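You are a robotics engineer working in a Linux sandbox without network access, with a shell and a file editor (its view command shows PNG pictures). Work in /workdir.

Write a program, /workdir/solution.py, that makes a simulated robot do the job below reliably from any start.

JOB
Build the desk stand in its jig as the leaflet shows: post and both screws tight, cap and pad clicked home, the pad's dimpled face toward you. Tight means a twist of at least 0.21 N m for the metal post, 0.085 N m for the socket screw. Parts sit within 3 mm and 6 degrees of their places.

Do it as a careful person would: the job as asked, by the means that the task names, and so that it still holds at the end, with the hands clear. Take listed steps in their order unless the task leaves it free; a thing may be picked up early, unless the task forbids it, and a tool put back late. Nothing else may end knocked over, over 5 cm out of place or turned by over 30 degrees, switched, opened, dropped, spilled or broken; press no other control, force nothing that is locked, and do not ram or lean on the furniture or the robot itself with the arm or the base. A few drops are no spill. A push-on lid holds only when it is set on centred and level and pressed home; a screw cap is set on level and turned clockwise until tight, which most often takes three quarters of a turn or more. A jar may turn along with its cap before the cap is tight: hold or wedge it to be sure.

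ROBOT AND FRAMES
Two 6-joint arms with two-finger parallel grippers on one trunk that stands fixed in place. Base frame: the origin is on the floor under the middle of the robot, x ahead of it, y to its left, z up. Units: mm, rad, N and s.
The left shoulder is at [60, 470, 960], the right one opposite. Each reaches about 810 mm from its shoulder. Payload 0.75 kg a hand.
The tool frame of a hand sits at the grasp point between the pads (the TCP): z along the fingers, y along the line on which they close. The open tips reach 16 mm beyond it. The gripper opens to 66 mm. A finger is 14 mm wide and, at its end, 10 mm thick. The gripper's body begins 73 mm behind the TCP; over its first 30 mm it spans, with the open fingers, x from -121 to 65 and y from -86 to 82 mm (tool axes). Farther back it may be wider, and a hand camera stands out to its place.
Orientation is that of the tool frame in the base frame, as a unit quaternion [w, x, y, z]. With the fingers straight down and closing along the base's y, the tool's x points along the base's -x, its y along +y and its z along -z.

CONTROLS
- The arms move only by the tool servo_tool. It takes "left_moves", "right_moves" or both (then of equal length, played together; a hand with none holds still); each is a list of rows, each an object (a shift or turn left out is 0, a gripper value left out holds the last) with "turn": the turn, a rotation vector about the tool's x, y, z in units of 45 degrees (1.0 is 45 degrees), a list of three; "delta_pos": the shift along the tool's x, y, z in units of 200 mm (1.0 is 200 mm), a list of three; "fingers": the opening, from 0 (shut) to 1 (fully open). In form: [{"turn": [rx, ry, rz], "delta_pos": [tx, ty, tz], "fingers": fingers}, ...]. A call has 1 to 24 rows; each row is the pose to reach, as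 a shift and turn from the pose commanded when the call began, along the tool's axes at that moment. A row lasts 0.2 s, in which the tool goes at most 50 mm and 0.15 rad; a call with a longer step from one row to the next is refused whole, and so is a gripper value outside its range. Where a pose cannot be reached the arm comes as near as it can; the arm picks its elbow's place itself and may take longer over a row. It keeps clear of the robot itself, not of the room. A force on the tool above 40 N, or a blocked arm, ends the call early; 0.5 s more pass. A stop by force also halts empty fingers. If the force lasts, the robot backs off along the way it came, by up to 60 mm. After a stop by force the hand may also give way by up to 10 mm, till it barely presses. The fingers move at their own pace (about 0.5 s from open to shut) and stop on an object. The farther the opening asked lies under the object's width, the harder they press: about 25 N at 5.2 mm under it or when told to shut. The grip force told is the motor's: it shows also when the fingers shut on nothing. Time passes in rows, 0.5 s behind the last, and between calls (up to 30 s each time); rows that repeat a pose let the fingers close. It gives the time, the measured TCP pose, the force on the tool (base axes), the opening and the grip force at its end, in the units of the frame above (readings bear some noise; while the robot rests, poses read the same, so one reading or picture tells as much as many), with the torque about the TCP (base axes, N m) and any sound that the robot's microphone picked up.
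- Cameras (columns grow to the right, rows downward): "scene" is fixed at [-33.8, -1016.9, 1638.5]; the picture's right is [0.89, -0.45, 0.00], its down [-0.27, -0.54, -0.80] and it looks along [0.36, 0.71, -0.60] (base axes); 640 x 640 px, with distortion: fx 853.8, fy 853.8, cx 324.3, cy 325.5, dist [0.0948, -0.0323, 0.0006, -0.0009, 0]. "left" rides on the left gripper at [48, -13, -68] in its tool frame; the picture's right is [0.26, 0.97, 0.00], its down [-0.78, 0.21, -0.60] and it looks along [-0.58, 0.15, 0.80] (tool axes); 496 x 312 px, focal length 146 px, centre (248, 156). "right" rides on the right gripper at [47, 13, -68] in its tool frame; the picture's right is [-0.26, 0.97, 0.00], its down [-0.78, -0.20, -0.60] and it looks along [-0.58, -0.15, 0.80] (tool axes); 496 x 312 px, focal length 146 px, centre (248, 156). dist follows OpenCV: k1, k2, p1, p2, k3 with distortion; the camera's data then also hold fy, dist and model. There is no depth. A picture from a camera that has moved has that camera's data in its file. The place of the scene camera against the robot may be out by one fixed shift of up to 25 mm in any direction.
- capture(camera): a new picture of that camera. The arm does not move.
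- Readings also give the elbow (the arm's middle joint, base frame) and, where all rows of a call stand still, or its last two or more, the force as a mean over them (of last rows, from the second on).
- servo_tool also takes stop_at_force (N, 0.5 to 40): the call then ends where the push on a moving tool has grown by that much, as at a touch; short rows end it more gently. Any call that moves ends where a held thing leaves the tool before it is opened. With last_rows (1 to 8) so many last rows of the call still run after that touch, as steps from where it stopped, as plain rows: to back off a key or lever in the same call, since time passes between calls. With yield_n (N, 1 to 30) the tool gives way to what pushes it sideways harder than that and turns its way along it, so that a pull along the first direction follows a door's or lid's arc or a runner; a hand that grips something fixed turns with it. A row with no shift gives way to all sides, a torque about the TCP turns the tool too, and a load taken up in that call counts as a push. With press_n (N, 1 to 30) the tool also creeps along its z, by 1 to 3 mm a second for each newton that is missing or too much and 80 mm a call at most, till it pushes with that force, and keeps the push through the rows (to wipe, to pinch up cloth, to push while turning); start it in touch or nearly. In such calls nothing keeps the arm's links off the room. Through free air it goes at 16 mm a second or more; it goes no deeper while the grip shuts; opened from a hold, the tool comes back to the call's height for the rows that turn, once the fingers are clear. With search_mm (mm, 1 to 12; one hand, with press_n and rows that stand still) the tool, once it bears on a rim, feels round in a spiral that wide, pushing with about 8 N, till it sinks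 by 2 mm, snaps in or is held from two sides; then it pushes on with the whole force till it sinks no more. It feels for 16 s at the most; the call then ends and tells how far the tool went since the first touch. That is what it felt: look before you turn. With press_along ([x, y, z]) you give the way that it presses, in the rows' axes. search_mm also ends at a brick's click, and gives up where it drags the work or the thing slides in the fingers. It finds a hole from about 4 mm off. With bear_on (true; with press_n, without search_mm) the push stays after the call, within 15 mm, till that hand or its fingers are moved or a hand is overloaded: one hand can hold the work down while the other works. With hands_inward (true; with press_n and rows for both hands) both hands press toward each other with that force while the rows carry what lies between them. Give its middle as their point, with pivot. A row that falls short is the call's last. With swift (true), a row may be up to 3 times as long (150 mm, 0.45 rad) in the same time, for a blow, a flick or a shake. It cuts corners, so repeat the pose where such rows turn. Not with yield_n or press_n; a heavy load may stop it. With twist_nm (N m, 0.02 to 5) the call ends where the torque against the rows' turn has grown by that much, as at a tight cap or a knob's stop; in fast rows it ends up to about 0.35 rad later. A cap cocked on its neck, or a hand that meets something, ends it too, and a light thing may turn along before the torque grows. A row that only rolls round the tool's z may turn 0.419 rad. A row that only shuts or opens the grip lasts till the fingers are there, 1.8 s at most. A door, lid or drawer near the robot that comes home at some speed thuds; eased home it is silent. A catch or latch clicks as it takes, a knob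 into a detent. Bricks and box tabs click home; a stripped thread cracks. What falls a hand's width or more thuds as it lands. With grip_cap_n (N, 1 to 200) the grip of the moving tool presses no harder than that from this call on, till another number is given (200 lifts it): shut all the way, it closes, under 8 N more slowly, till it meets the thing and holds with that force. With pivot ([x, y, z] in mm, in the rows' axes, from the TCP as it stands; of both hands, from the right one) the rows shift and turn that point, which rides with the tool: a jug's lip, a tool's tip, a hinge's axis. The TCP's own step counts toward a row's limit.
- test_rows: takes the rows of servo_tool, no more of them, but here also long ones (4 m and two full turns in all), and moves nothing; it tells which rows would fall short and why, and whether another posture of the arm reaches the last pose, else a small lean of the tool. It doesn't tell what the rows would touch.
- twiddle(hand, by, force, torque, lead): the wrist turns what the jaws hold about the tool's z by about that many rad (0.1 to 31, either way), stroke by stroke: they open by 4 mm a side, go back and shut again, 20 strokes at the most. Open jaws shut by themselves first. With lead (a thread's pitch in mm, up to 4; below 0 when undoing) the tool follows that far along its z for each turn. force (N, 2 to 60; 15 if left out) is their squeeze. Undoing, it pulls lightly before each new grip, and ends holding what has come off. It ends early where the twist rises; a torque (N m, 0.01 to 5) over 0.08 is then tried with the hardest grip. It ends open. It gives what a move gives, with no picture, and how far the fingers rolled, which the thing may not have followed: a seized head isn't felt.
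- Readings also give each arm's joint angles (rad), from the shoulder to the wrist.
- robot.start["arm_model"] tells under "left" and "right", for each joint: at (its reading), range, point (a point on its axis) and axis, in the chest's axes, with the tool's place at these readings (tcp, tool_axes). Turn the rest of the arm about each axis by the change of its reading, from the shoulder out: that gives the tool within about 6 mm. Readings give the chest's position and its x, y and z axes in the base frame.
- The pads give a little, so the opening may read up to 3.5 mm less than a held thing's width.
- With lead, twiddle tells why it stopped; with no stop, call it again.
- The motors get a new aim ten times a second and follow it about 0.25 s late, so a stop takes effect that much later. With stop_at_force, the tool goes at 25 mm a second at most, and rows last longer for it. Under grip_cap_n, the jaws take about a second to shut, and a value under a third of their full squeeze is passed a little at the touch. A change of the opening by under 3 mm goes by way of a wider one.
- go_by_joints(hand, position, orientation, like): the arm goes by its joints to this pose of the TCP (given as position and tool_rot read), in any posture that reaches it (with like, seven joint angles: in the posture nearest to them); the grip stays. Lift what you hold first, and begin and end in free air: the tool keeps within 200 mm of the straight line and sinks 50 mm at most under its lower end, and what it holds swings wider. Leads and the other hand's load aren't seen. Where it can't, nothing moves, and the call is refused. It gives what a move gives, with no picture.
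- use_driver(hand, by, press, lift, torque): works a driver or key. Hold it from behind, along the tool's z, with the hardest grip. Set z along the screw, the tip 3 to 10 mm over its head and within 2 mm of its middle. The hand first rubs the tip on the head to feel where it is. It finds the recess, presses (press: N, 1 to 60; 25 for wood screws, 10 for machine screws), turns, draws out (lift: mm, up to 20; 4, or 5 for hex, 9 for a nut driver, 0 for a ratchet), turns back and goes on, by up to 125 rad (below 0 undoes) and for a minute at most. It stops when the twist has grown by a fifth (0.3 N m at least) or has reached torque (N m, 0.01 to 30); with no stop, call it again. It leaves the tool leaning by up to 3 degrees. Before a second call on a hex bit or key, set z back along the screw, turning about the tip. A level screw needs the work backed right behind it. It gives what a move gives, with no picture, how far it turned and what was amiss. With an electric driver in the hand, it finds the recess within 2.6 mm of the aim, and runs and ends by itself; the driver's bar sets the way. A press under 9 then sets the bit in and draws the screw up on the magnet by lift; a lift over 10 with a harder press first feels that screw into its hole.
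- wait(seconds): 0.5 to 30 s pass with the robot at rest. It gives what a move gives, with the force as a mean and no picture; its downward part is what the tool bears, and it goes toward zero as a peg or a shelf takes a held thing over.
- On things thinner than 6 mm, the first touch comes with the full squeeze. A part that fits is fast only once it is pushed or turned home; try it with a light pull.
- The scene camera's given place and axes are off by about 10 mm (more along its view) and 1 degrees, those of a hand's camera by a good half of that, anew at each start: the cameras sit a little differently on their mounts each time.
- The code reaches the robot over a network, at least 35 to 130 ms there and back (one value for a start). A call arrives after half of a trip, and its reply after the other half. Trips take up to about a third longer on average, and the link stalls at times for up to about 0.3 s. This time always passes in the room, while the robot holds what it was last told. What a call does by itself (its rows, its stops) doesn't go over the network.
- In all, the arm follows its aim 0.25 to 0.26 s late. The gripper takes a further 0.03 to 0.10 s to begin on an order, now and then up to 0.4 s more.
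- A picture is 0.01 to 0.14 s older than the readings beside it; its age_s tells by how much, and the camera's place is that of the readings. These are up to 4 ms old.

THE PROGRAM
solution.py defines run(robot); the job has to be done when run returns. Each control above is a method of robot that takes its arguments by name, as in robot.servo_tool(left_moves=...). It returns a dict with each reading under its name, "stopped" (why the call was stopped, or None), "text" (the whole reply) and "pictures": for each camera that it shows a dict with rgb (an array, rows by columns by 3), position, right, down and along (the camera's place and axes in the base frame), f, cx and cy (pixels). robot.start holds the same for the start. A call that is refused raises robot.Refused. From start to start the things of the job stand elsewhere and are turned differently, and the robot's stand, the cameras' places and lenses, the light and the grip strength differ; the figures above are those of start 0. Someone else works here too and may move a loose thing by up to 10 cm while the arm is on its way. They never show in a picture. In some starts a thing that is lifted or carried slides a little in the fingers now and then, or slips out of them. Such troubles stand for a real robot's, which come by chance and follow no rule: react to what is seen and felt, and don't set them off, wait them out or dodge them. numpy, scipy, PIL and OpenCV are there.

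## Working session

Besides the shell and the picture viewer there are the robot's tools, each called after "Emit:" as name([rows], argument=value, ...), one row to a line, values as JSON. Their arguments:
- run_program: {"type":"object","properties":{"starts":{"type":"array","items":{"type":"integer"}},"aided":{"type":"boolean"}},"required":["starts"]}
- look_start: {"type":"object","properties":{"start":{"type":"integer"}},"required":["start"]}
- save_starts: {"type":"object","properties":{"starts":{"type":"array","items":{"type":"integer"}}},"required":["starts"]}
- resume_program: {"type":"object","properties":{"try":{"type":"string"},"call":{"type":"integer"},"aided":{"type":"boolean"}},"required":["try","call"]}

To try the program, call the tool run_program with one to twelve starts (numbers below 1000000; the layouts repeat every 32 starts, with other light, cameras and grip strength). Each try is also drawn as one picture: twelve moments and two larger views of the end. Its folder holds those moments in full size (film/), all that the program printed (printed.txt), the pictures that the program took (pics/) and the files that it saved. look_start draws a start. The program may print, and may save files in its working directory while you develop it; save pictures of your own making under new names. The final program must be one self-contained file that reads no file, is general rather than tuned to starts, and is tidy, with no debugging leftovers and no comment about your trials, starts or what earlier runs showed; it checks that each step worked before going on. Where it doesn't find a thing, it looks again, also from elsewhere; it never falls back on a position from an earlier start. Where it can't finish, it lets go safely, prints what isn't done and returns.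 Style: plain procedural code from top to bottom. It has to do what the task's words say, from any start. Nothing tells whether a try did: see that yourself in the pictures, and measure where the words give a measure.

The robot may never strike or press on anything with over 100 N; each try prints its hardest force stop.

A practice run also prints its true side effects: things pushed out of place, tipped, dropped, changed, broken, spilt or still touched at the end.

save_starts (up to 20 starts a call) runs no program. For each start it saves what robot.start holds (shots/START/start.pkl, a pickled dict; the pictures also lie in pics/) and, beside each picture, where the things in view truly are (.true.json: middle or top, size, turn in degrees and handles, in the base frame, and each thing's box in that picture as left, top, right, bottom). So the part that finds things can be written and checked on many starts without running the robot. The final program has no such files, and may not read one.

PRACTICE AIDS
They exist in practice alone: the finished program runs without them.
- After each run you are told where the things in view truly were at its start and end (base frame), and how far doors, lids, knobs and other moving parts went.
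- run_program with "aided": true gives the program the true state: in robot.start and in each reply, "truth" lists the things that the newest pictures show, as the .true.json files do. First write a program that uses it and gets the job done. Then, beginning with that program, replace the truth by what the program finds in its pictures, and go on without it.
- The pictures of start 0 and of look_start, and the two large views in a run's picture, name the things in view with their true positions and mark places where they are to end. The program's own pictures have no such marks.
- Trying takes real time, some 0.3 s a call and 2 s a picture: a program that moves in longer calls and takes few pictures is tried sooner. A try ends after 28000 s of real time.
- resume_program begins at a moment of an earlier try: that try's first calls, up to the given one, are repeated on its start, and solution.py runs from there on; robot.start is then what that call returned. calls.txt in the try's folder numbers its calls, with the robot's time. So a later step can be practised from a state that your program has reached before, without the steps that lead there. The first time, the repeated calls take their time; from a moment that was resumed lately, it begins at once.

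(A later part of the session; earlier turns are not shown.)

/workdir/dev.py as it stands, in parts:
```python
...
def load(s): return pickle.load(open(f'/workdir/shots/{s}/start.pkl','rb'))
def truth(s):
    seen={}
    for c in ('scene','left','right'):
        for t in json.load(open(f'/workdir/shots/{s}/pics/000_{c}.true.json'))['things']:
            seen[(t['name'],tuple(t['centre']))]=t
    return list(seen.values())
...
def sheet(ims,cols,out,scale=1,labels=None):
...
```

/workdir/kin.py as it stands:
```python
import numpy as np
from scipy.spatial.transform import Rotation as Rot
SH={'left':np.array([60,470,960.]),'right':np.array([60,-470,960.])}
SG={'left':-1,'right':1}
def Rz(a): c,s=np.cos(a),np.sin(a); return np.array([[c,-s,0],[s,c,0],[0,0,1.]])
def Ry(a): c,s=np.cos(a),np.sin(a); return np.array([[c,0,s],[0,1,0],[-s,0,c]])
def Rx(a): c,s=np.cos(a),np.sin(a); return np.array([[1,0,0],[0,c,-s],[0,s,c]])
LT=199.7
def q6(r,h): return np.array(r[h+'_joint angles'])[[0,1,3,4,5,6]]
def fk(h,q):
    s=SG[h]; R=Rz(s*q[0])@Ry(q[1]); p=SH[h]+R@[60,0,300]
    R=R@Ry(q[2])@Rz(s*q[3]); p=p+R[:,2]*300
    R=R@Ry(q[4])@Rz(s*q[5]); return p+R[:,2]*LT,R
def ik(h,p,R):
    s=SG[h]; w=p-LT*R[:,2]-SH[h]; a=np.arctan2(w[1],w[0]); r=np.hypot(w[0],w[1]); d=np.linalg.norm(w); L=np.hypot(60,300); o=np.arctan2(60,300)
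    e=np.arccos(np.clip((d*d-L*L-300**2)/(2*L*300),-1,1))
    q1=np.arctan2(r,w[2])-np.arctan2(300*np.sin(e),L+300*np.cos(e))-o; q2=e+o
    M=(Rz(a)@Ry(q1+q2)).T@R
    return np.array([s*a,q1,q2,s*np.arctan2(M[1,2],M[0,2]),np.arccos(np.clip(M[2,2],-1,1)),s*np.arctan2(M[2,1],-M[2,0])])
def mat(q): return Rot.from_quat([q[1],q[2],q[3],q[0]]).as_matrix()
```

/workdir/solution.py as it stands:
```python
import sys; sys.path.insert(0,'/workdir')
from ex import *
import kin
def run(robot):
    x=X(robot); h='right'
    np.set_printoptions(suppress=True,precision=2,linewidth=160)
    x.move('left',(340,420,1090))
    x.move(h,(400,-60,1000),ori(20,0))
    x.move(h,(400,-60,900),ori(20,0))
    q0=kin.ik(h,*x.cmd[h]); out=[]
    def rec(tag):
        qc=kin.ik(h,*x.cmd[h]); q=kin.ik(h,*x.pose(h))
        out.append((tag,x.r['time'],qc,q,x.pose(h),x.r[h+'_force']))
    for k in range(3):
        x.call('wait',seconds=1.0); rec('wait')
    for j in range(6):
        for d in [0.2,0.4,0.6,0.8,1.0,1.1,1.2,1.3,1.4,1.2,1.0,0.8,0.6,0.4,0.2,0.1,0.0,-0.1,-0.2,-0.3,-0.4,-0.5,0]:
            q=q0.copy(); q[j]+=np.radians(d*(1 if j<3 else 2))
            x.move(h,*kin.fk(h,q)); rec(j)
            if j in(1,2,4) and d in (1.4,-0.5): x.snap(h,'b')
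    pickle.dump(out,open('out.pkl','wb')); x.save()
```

View /workdir/start0/pics/000_scene.png

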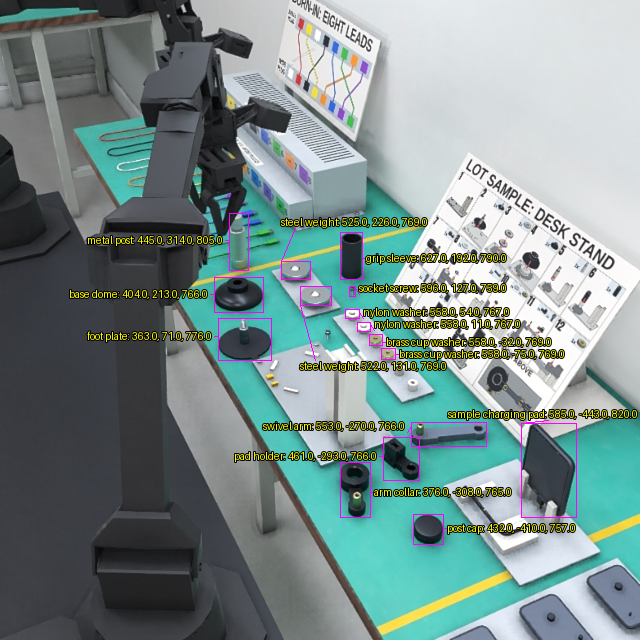

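View /workdir/v/leaf0.png

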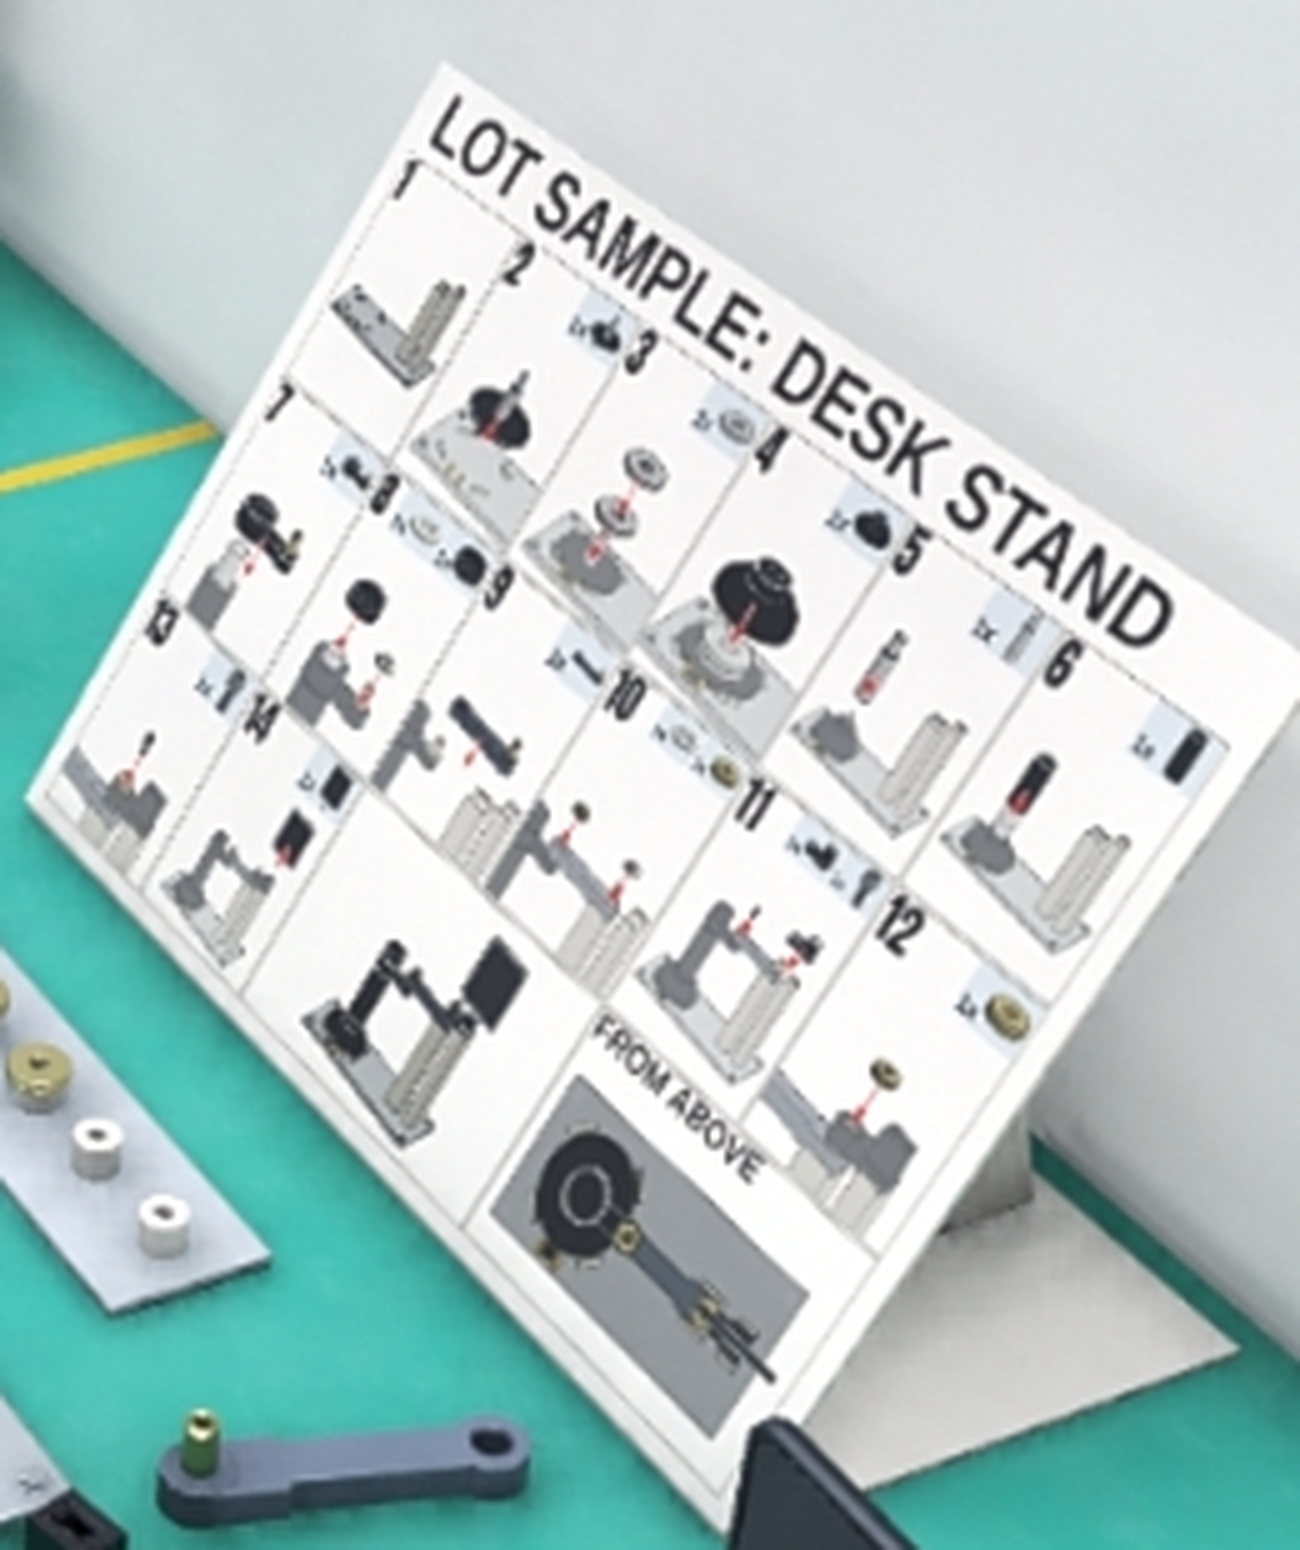

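View /workdir/v/parts0.png

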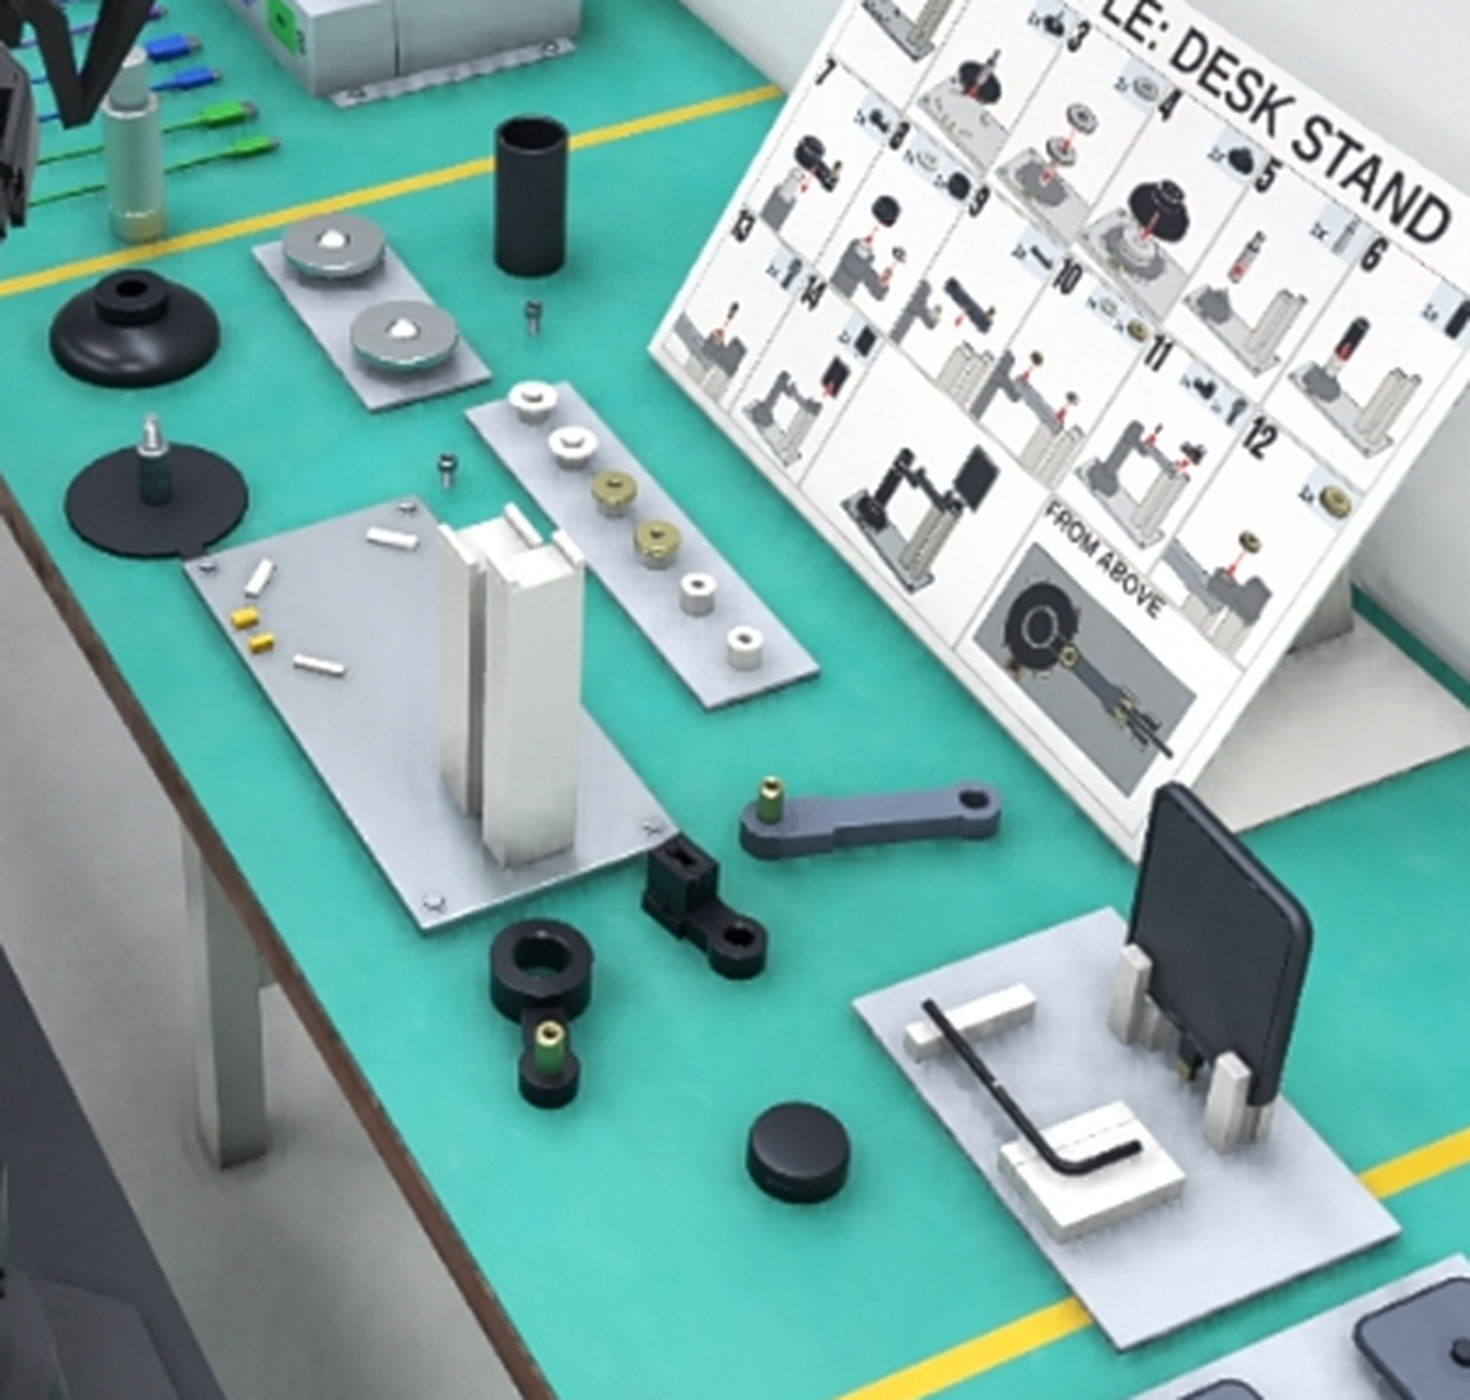

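```bash
cd /workdir; python -c "
import pickle
L=pickle.load(open('runs/006_start0/log.pkl','rb'))
print([(i,l['cam'][0],l['tag']) for i,l in enumerate(L)])
"; cat runs/006_start0/solution.py
```

```text
[(0, 'l', 'fing'), (1, 'r', 'fing'), (2, 'l', 'fing'), (3, 'r', 'fing'), (4, 'l', 'fing'), (5, 'r', 'fing'), (6, 'l', 'fing'), (7, 'r', 'fing'), (8, 'l', 'fing'), (9, 'r', 'fing'), (10, 'l', 'fing'), (11, 'r', 'fing'), (12, 'l', 'fing'), (13, 'r', 'fing'), (14, 'r', 'grid'), (15, 'r', 'grid'), (16, 'r', 'grid'), (17, 'r', 'grid'), (18, 'r', 'grid'), (19, 'r', 'grid'), (20, 'r', 'grid'), (21, 'r', 'grid'), (22, 'r', 'grid'), (23, 'r', 'grid'), (24, 'r', 'grid'), (25, 'r', 'grid'), (26, 'r', 'grid'), (27, 'r', 'grid'), (28, 'r', 'grid'), (29, 'r', 'grid'), (30, 'r', 'grid'), (31, 'r', 'grid'), (32, 'r', 'grid'), (33, 'r', 'grid'), (34, 'r', 'grid'), (35, 'r', 'grid'), (36, 'r', 'grid'), (37, 'r', 'grid'), (38, 'r', 'grid'), (39, 'r', 'grid'), (40, 'r', 'grid'), (41, 'r', 'grid'), (42, 'r', 'grid'), (43, 'r', 'grid'), (44, 'r', 'grid'), (45, 'r', 'grid'), (46, 'r', 'grid'), (47, 'r', 'nest'), (48, 'r', 'nest'), (49, 'r', 'nest'), (50, 'r', 'nest'), (51, 'r', 'nest'), (52, 'r', 'nest'), (53, 'r', 'tower'), (54, 'r', 'tower'), (55, 'r', 'tower'), (56, 'r', 'tower'), (57, 'r', 'collar'), (58, 'r', 'collar'), (59, 'r', 'collar'), (60, 'r', 'holder'), (61, 'r', 'holder'), (62, 'r', 'holder'), (63, 'r', 'arm'), (64, 'r', 'arm'), (65, 'r', 'arm'), (66, 'r', 'cap'), (67, 'r', 'cap'), (68, 'r', 'cap'), (69, 'r', 'pad'), (70, 'r', 'pad'), (71, 'r', 'pad'), (72, 'r', 'wash'), (73, 'r', 'wash'), (74, 'r', 'screw'), (75, 'r', 'screw'), (76, 'r', 'park'), (77, 'l', 'grid'), (78, 'l', 'grid'), (79, 'l', 'grid'), (80, 'l', 'grid'), (81, 'l', 'grid'), (82, 'l', 'grid'), (83, 'l', 'grid'),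 (84, 'l', 'grid'), (85, 'l', 'grid'), (86, 'l', 'grid'), (87, 'l', 'grid'), (88, 'l', 'grid'), (89, 'l', 'grid'), (90, 'l', 'grid'), (91, 'l', 'grid'), (92, 'l', 'grid'), (93, 'l', 'grid'), (94, 'l', 'grid'), (95, 'l', 'grid'), (96, 'l', 'grid'), (97, 'l', 'grid'), (98, 'l', 'grid'), (99, 'l', 'grid'), (100, 'l', 'grid'), (101, 'l', 'grid'), (102, 'l', 'grid'), (103, 'l', 'grid'), (104, 'l', 'grid'), (105, 'l', 'grid'), (106, 'l', 'grid'), (107, 'l', 'grid'), (108, 'l', 'grid'), (109, 'l', 'grid'), (110, 'l', 'nest'), (111, 'l', 'nest'), (112, 'l', 'nest'), (113, 'l', 'foot'), (114, 'l', 'foot'), (115, 'l', 'foot'), (116, 'l', 'dome'), (117, 'l', 'dome'), (118, 'l', 'dome'), (119, 'l', 'weight'), (120, 'l', 'weight'), (121, 'l', 'post'), (122, 'l', 'post'), (123, 'l', 'post'), (124, 'l', 'sleeve'), (125, 'l', 'sleeve'), (126, 'l', 'screw'), (127, 'l', 'screw'), (128, 'l', 'wash'), (129, 'l', 'wash')]
import sys; sys.path.insert(0,'/workdir')
from ex import *
def run(robot):
    x=X(robot)
    x.move('left',(340,420,1090))
    for g in (1,0.8,0.6,0.4,0.2,0.1,0):
        x.call('servo_tool',left_moves=[{'fingers':g}]*3,right_moves=[{'fingers':g}]*3)
        x.snap('left','fing');x.snap('right','fing')
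    x.call('servo_tool',left_moves=[{'fingers':1}]*3,right_moves=[{'fingers':1}]*3)
    h='right'
    for p in [(300,-400,1000),(400,-400,1000),(500,-400,1000),(500,-250,1000),(400,-250,1000),(300,-250,1000),(300,-100,1000),(400,-100,1000),(500,-100,1000),(400,0,1000),(300,0,1000)]:
        for head in (-40,0,50):
            visit(x,h,p,lean_for(h,p,head),'grid')
    for tag,p,heads in [('nest',(410,-50,800),(0,45,90)),('nest',(380,-50,850),(0,45,90)),('tower',(410,-210,940),(-45,0,45,90)),('collar',(376,-320,815),(-30,0,30)),('holder',(471,-310,815),(-30,0,30)),('arm',(560,-270,820),(0,30,60)),('cap',(432,-410,795),(-40,0,40)),('pad',(560,-443,915),(-40,0,40)),('wash',(558,-75,810),(0,40)),('screw',(497,10,800),(10,40))]:
        for head in heads:
            visit(x,h,p,lean_for(h,p,head),tag)
    visit(x,h,(300,-400,1050),ori(0,0),'park')
    h='left'
    for p in [(300,400,1000),(400,400,1000),(500,400,1000),(500,250,1000),(400,250,1000),(300,250,1000),(300,100,1000),(400,100,1000),(500,100,1000),(400,0,1000),(300,0,1000)]:
        for head in (40,0,-50):
            visit(x,h,p,lean_for(h,p,head),'grid')
    for tag,p,heads in [('nest',(410,-30,800),(0,-45,-90)),('foot',(375,71,830),(-60,-20,20)),('dome',(414,213,810),(-60,-20,20)),('weight',(530,131,805),(-60,-20)),('post',(460,314,885),(-60,-20,20)),('sleeve',(627,192,865),(-40,0)),('screw',(596,127,800),(-40,-20)),('wash',(558,40,810),(-20,-40))]:
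        for head in heads:
            visit(x,h,p,lean_for(h,p,head),tag)
    x.save()
```

```bash
cd /workdir; python -c "
from dev import *
L=pickle.load(open('runs/006_start0/log.pkl','rb'))
I=[18,27,36,48,54,58,61,70,72,74,114,117,119,122,124]
sheet([L[i]['pic']['rgb'] for i in I],3,'v/a.png',labels=I)
"
```

```text
(no output)
```

View /workdir/v/a.png

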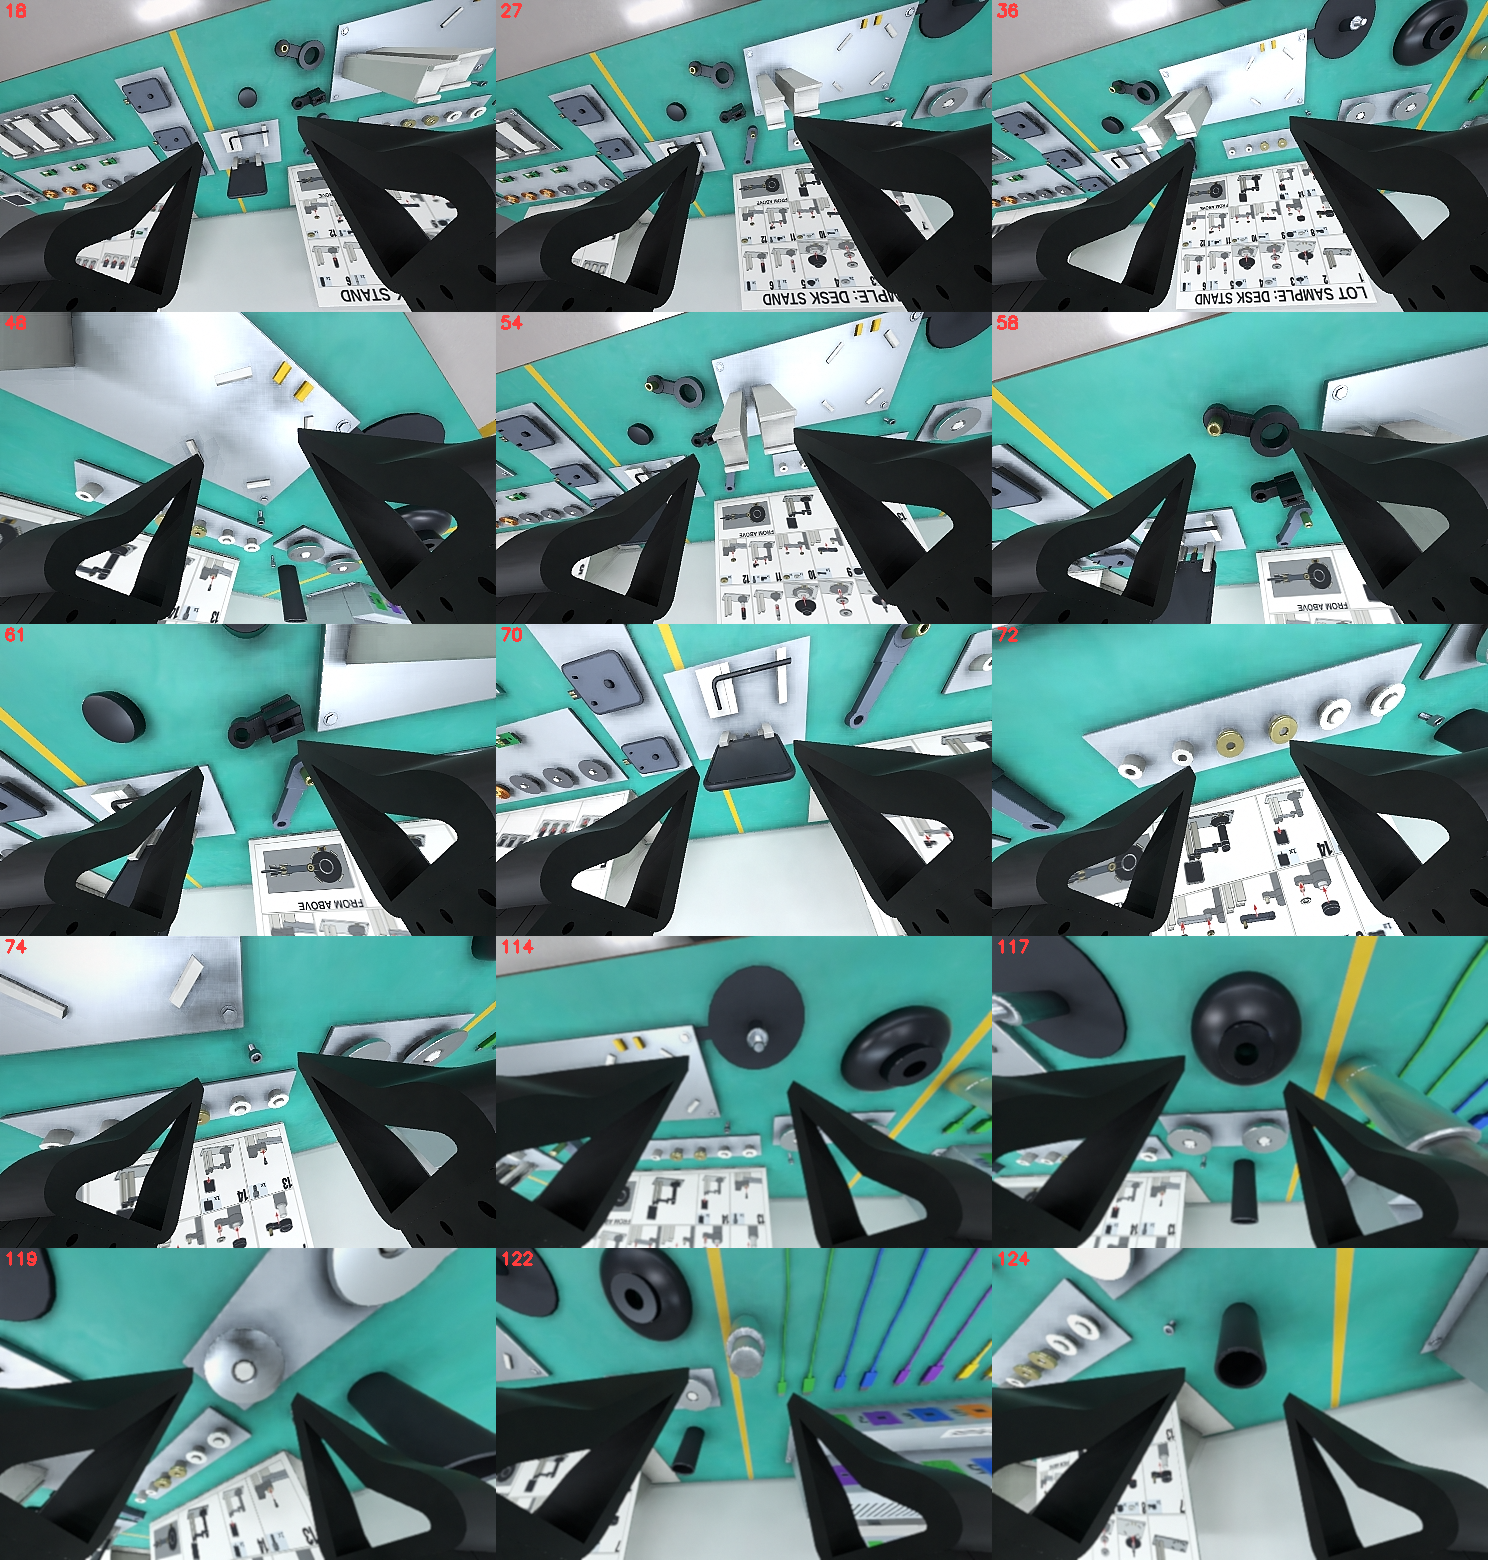

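```bash
cd /workdir; cat > r1.py <<'E'
from dev import *; from kin import *
import collections
D=collections.defaultdict(list)
for s in range(32):
    st=load(s)
    if s<3: print(st['chest position'],st['chest axes'])
    for t in truth(s):
        c=np.array(t['centre']); d={h:np.hypot(*(c-SH[h])[:2]) for h in SH}; h=min(d,key=d.get)
        D[t['name']].append((int(d[h]),h[0],s))
for n,v in D.items():
    v.sort(reverse=True); print(n,len(v),' '.join(f'{d}{h}{s}' for d,h,s in v[:12]),'... med',v[len(v)//2][0], 'L',sum(h=='l' for d,h,s in v))
print(set(tuple(np.round(load(s)['chest position'])) for s in range(32)))
print(load(0)['arm_model']['right'])
E
python r1.py
```

```text
[-0.1, -0.0, 960.0] [[1.0, 0.0004, 0.0], [-0.0004, 1.0, 0.0], [0.0, 0.0, 1.0]]
[0.1, 0.1, 960.1] [[1.0, 0.0, 0.0], [0.0, 1.0, 0.0], [0.0, 0.0, 1.0]]
[0.0, 0.1, 960.0] [[1.0, 0.0, 0.0], [0.0, 1.0, 0.0], [0.0, 0.0, 1.0]]
foot plate 32 535l13 522l11 505l28 501l0 500l27 500l10 499l14 498l25 496l17 495l18 484l26 483l22 ... med 476 L 32
steel weight 64 618l11 597l13 591l17 579l22 578l15 576l24 574l11 573l0 572l14 572l10 568l30 568l18 ... med 516 L 64
base dome 32 668l19 429l0 420l13 415l17 405l14 398l10 395l24 394l7 389l18 389l15 388l5 388l3 ... med 374 L 32
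grip sleeve 32 747l26 720l14 717l13 694l22 690l15 671l3 661l7 660l23 656l9 654l24 653l12 649l20 ... med 627 L 32
arm collar 32 590r1 562r29 527r23 505r27 492r19 394r21 377r15 374r24 361r30 355r0 348r6 346r14 ... med 332 L 0
swivel arm 32 645r9 612r8 587r29 583r15 540r30 532r0 507r25 485r5 435r3 434r14 423r17 422r21 ... med 394 L 0
pad holder 31 701r30 680r15 616r18 604r13 594r12 588r26 557r10 551r5 547r7 540r8 536r24 525r14 ... med 491 L 0
nylon washer 63 698l22 686r24 685l30 685l26 680l10 677r13 677l0 676l17 676l14 673l24 671r7 670l15 ... med 648 L 46
brass cup washer 64 693l15 679r15 675r22 672r30 672r26 668r10 663r0 657r24 657r6 655r29 652r22 649r31 ... med 630 L 8
metal post 32 703l24 686l11 684l20 664l13 655l28 653l6 636l26 632l18 625l10 616l25 615l23 615l8 ... med 593 L 27
post cap 32 568r28 526r9 506r22 498r16 392r11 376r0 368r13 358r3 356r7 343r19 335r14 330r24 ... med 315 L 0
sample charging pad 32 579r11 550r24 545r15 545r14 543r30 542r6 536r22 536r18 532r26 530r10 525r0 521r7 ... med 505 L 0
socket screw 32 712l14 642r11 641l5 636l0 623l3 622r7 614l30 577l16 572l29 566r22 562r20 548r28 ... med 524 L 11
hex key 1 412r9 ... med 412 L 0
fastener board 1 654r10 ... med 654 L 0
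{(np.float64(-0.0), np.float64(-0.0), np.float64(960.0))}
{'at': [1.06483, 0.37856, 0.0, 0.91508, 0.0014, 1.86331, 1.05889], 'range': [[-3.05433, 3.05433], [-1.81514, 1.22173], [0.0, 0.0], [0.03491, 3.10669], [-3.05433, 3.05433], [-1.8326, 2.19911], [-3.05433, 3.05433]], 'point': [[60.0, -470.0, -48.1], [60.0, -470.0, 0.0], [60.0, -470.0, 0.0], [140.6, -324.6, 256.8], [233.8, -156.4, 311.5], [280.4, -72.2, 338.9], [279.5, -73.6, 234.1]], 'axis': [[0.0, 0.0, 1.0], [-0.8747, 0.4847, 0.0], [0.0, 0.0, 0.0], [-0.8747, 0.4847, 0.0], [0.4662, 0.8413, 0.2737], [-0.8748, 0.4844, 0.0013], [-0.0085, -0.0127, -0.9999]], 'slides': [False, False, False, False, False, False, False], 'tcp': [278.8, -74.8, 139.1], 'tool_axes': [[-1.0, -0.0055, 0.0078], [-0.0055, 0.9999, -0.0127], [-0.0077, -0.0127, -0.9999]]}
```

```bash
cd /workdir; cat runs/007_start0/solution.py; head -c 7000 runs/007_start0/printed.txt
```

```text
import sys; sys.path.insert(0,'/workdir')
from ex import *
import kin
def run(robot):
    x=X(robot); h='right'
    np.set_printoptions(suppress=True,precision=2,linewidth=160)
    x.move('left',(340,420,1090))
    x.move(h,(400,-60,1000),ori(20,0))
    x.move(h,(400,-60,900),ori(20,0))
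    q0=kin.ik(h,*x.cmd[h]); out=[]
    def rec(tag):
        qc=kin.ik(h,*x.cmd[h]); q=kin.ik(h,*x.pose(h))
        out.append((tag,x.r['time'],qc,q,x.pose(h),x.r[h+'_force']))
    for k in range(3):
        x.call('wait',seconds=1.0); rec('wait')
    for j in range(6):
        for d in [0.2,0.4,0.6,0.8,1.0,1.1,1.2,1.3,1.4,1.2,1.0,0.8,0.6,0.4,0.2,0.1,0.0,-0.1,-0.2,-0.3,-0.4,-0.5,0]:
            q=q0.copy(); q[j]+=np.radians(d*(1 if j<3 else 2))
            x.move(h,*kin.fk(h,q)); rec(j)
            if j in(1,2,4) and d in (1.4,-0.5): x.snap(h,'b')
    pickle.dump(out,open('out.pkl','wb')); x.save()
```

```bash
cd /workdir; python -c "
import pickle,numpy as np
np.set_printoptions(suppress=True,precision=2,linewidth=200)
o=pickle.load(open('runs/007_start0/out.pkl','rb'))
q0=o[0][2]
for t in o[:3]: print(np.degrees(t[3]-q0))
for j in range(6):
    r=[t for t in o if t[0]==j]
    print('j',j); print(np.array([np.degrees(t[2]-q0)[j] for t in r])); print(np.array([np.degrees(t[3]-q0)[j] for t in r]))
print(np.degrees(o[-1][3]-q0))
L=pickle.load(open('runs/006_start0/log.pkl','rb'))
import kin
for h in ('right','left'):
  E=np.array([np.degrees(kin.ik(h,np.array(l['read'][h+'_position']),kin.mat(l['read'][h+'_tool_rot']))-kin.ik(h,*l['cmd'][h])) for l in L[14:] if l['cam']==h])
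  print(np.percentile(E,[0,10,30,50,70,90,100],axis=0))
"
```

```text
[-0.11 -0.26 -0.7   0.1   0.72  0.18]
[-0.11 -0.28 -0.58  0.1   0.63  0.18]
[-0.09 -0.29 -0.47  0.1   0.52  0.2 ]
j 0
[ 0.2  0.4  0.6  0.8  1.   1.1  1.2  1.3  1.4  1.2  1.   0.8  0.6  0.4  0.2  0.1  0.  -0.1 -0.2 -0.3 -0.4 -0.5  0. ]
[-0.09  0.22  0.42  0.57  0.7   0.82  1.09  1.17  1.4   1.42  1.29  0.91  0.74  0.64  0.43  0.39  0.03 -0.07 -0.18 -0.25 -0.36 -0.39 -0.01]
j 1
[ 0.2  0.4  0.6  0.8  1.   1.1  1.2  1.3  1.4  1.2  1.   0.8  0.6  0.4  0.2  0.1  0.  -0.1 -0.2 -0.3 -0.4 -0.5  0. ]
[0.05 0.05 0.13 0.28 0.43 0.5  0.66 0.75 0.76 0.76 0.86 0.9  0.91 0.92 0.94 0.94 0.9  0.91 0.87 0.74 0.82 0.84 0.8 ]
j 2
[ 0.2  0.4  0.6  0.8  1.   1.1  1.2  1.3  1.4  1.2  1.   0.8  0.6  0.4  0.2  0.1  0.  -0.1 -0.2 -0.3 -0.4 -0.5  0. ]
[-0.07 -0.1   0.32  0.52  0.76  0.84  1.    1.13  1.03  1.08  0.87  0.58  0.61  0.25 -0.02 -0.37 -0.53 -0.54 -0.77 -0.85 -0.87 -0.83 -0.3 ]
j 3
[ 0.4  0.8  1.2  1.6  2.   2.2  2.4  2.6  2.8  2.4  2.   1.6  1.2  0.8  0.4  0.2 -0.  -0.2 -0.4 -0.6 -0.8 -1.  -0. ]
[ 0.36  0.78  1.1   1.51  2.    2.33  2.26  2.68  2.68  2.6   2.58  2.09  1.69  1.11  1.11  0.61  0.61  0.11  0.11 -0.38 -0.38 -0.38 -0.22]
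j 4
[ 0.4  0.8  1.2  1.6  2.   2.2  2.4  2.6  2.8  2.4  2.   1.6  1.2  0.8  0.4  0.2  0.  -0.2 -0.4 -0.6 -0.8 -1.   0. ]
[ 0.4   0.84  1.19  1.15  2.04  1.98  2.42  2.4   3.06  2.51  2.38  2.18  1.73  0.98  0.88  0.57  0.58  0.35  0.25 -0.02 -0.42 -0.41  0.34]
j 5
[ 0.4  0.8  1.2  1.6  2.   2.2  2.4  2.6  2.8  2.4  2.   1.6  1.2  0.8  0.4  0.2 -0.  -0.2 -0.4 -0.6 -0.8 -1.  -0. ]
[ 0.37  0.69  0.68  1.44  1.81  2.16  2.16  2.61  2.61  2.56  2.22  1.91  1.67  1.21  0.86  0.68  0.38  0.09 -0.12 -0.27 -0.27 -0.95 -0.09]
[-0.01  0.26 -0.13  0.23  0.13 -0.09]
[[-0.44 -0.88 -1.48 -0.12 -0.57 -1.47]
 [-0.36 -0.49 -0.71  0.17 -0.23 -0.59]
 [-0.24 -0.15 -0.19  0.42 -0.06 -0.35]
 [-0.15 -0.01  0.02  0.62  0.09 -0.09]
 [-0.07  0.24  0.18  0.84  0.25  0.08]
 [ 0.1   0.89  0.5   1.04  0.66  0.26]
 [ 0.39  1.35  1.78  1.42  1.06  0.45]]
[[-0.35 -1.26 -2.23 -0.51 -0.48 -0.69]
 [-0.18 -0.33 -0.96 -0.25 -0.09 -0.42]
 [-0.09 -0.13 -0.53 -0.12  0.07 -0.2 ]
 [-0.01  0.06 -0.34  0.05  0.21 -0.01]
 [ 0.07  0.53 -0.15  0.24  0.37  0.15]
 [ 0.15  0.92  0.01  0.44  0.73  0.33]
 [ 0.26  1.49  2.4   0.58  1.91  0.46]]
```

```bash
cd /workdir; python -c "
from dev import *
L=pickle.load(open('runs/006_start0/log.pkl','rb'))
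I=[1,5,9,13,0,12]
print([L[i]['read'][L[i]['cam']+'_finger_gap'] for i in I])
sheet([(255*(L[i]['pic']['rgb']/255)**.55).astype(np.uint8) for i in I],2,'v/a.png',scale=1.4,labels=I)
p=L[20]['pic']; print({k:v for k,v in p.items() if k!='rgb'})
for s in range(0,32,6):
    st=load(s); print([ (st['pictures'][h]['f'],st['pictures'][h]['cx']) for h in ('left','right')])
"
```

```text
[65.9, 39.9, 13.0, 0.0, 65.9, 0.0]
{'position': array([ 470.4, -360.1, 1069.8]), 'right': array([0.8134, 0.5815, 0.0137]), 'down': array([ 0.4639, -0.6629,  0.5877]), 'along': array([ 0.3508, -0.4717, -0.809 ]), 'f': 145.9, 'cx': 248.0, 'cy': 156.0, 'age_s': 0.047}
[(145.9, 248.0), (145.9, 248.0)]
[(145.9, 248.0), (145.9, 248.0)]
[(145.9, 248.0), (145.9, 248.0)]
[(145.9, 248.0), (145.9, 248.0)]
[(145.9, 248.0), (145.9, 248.0)]
[(145.9, 248.0), (145.9, 248.0)]
```

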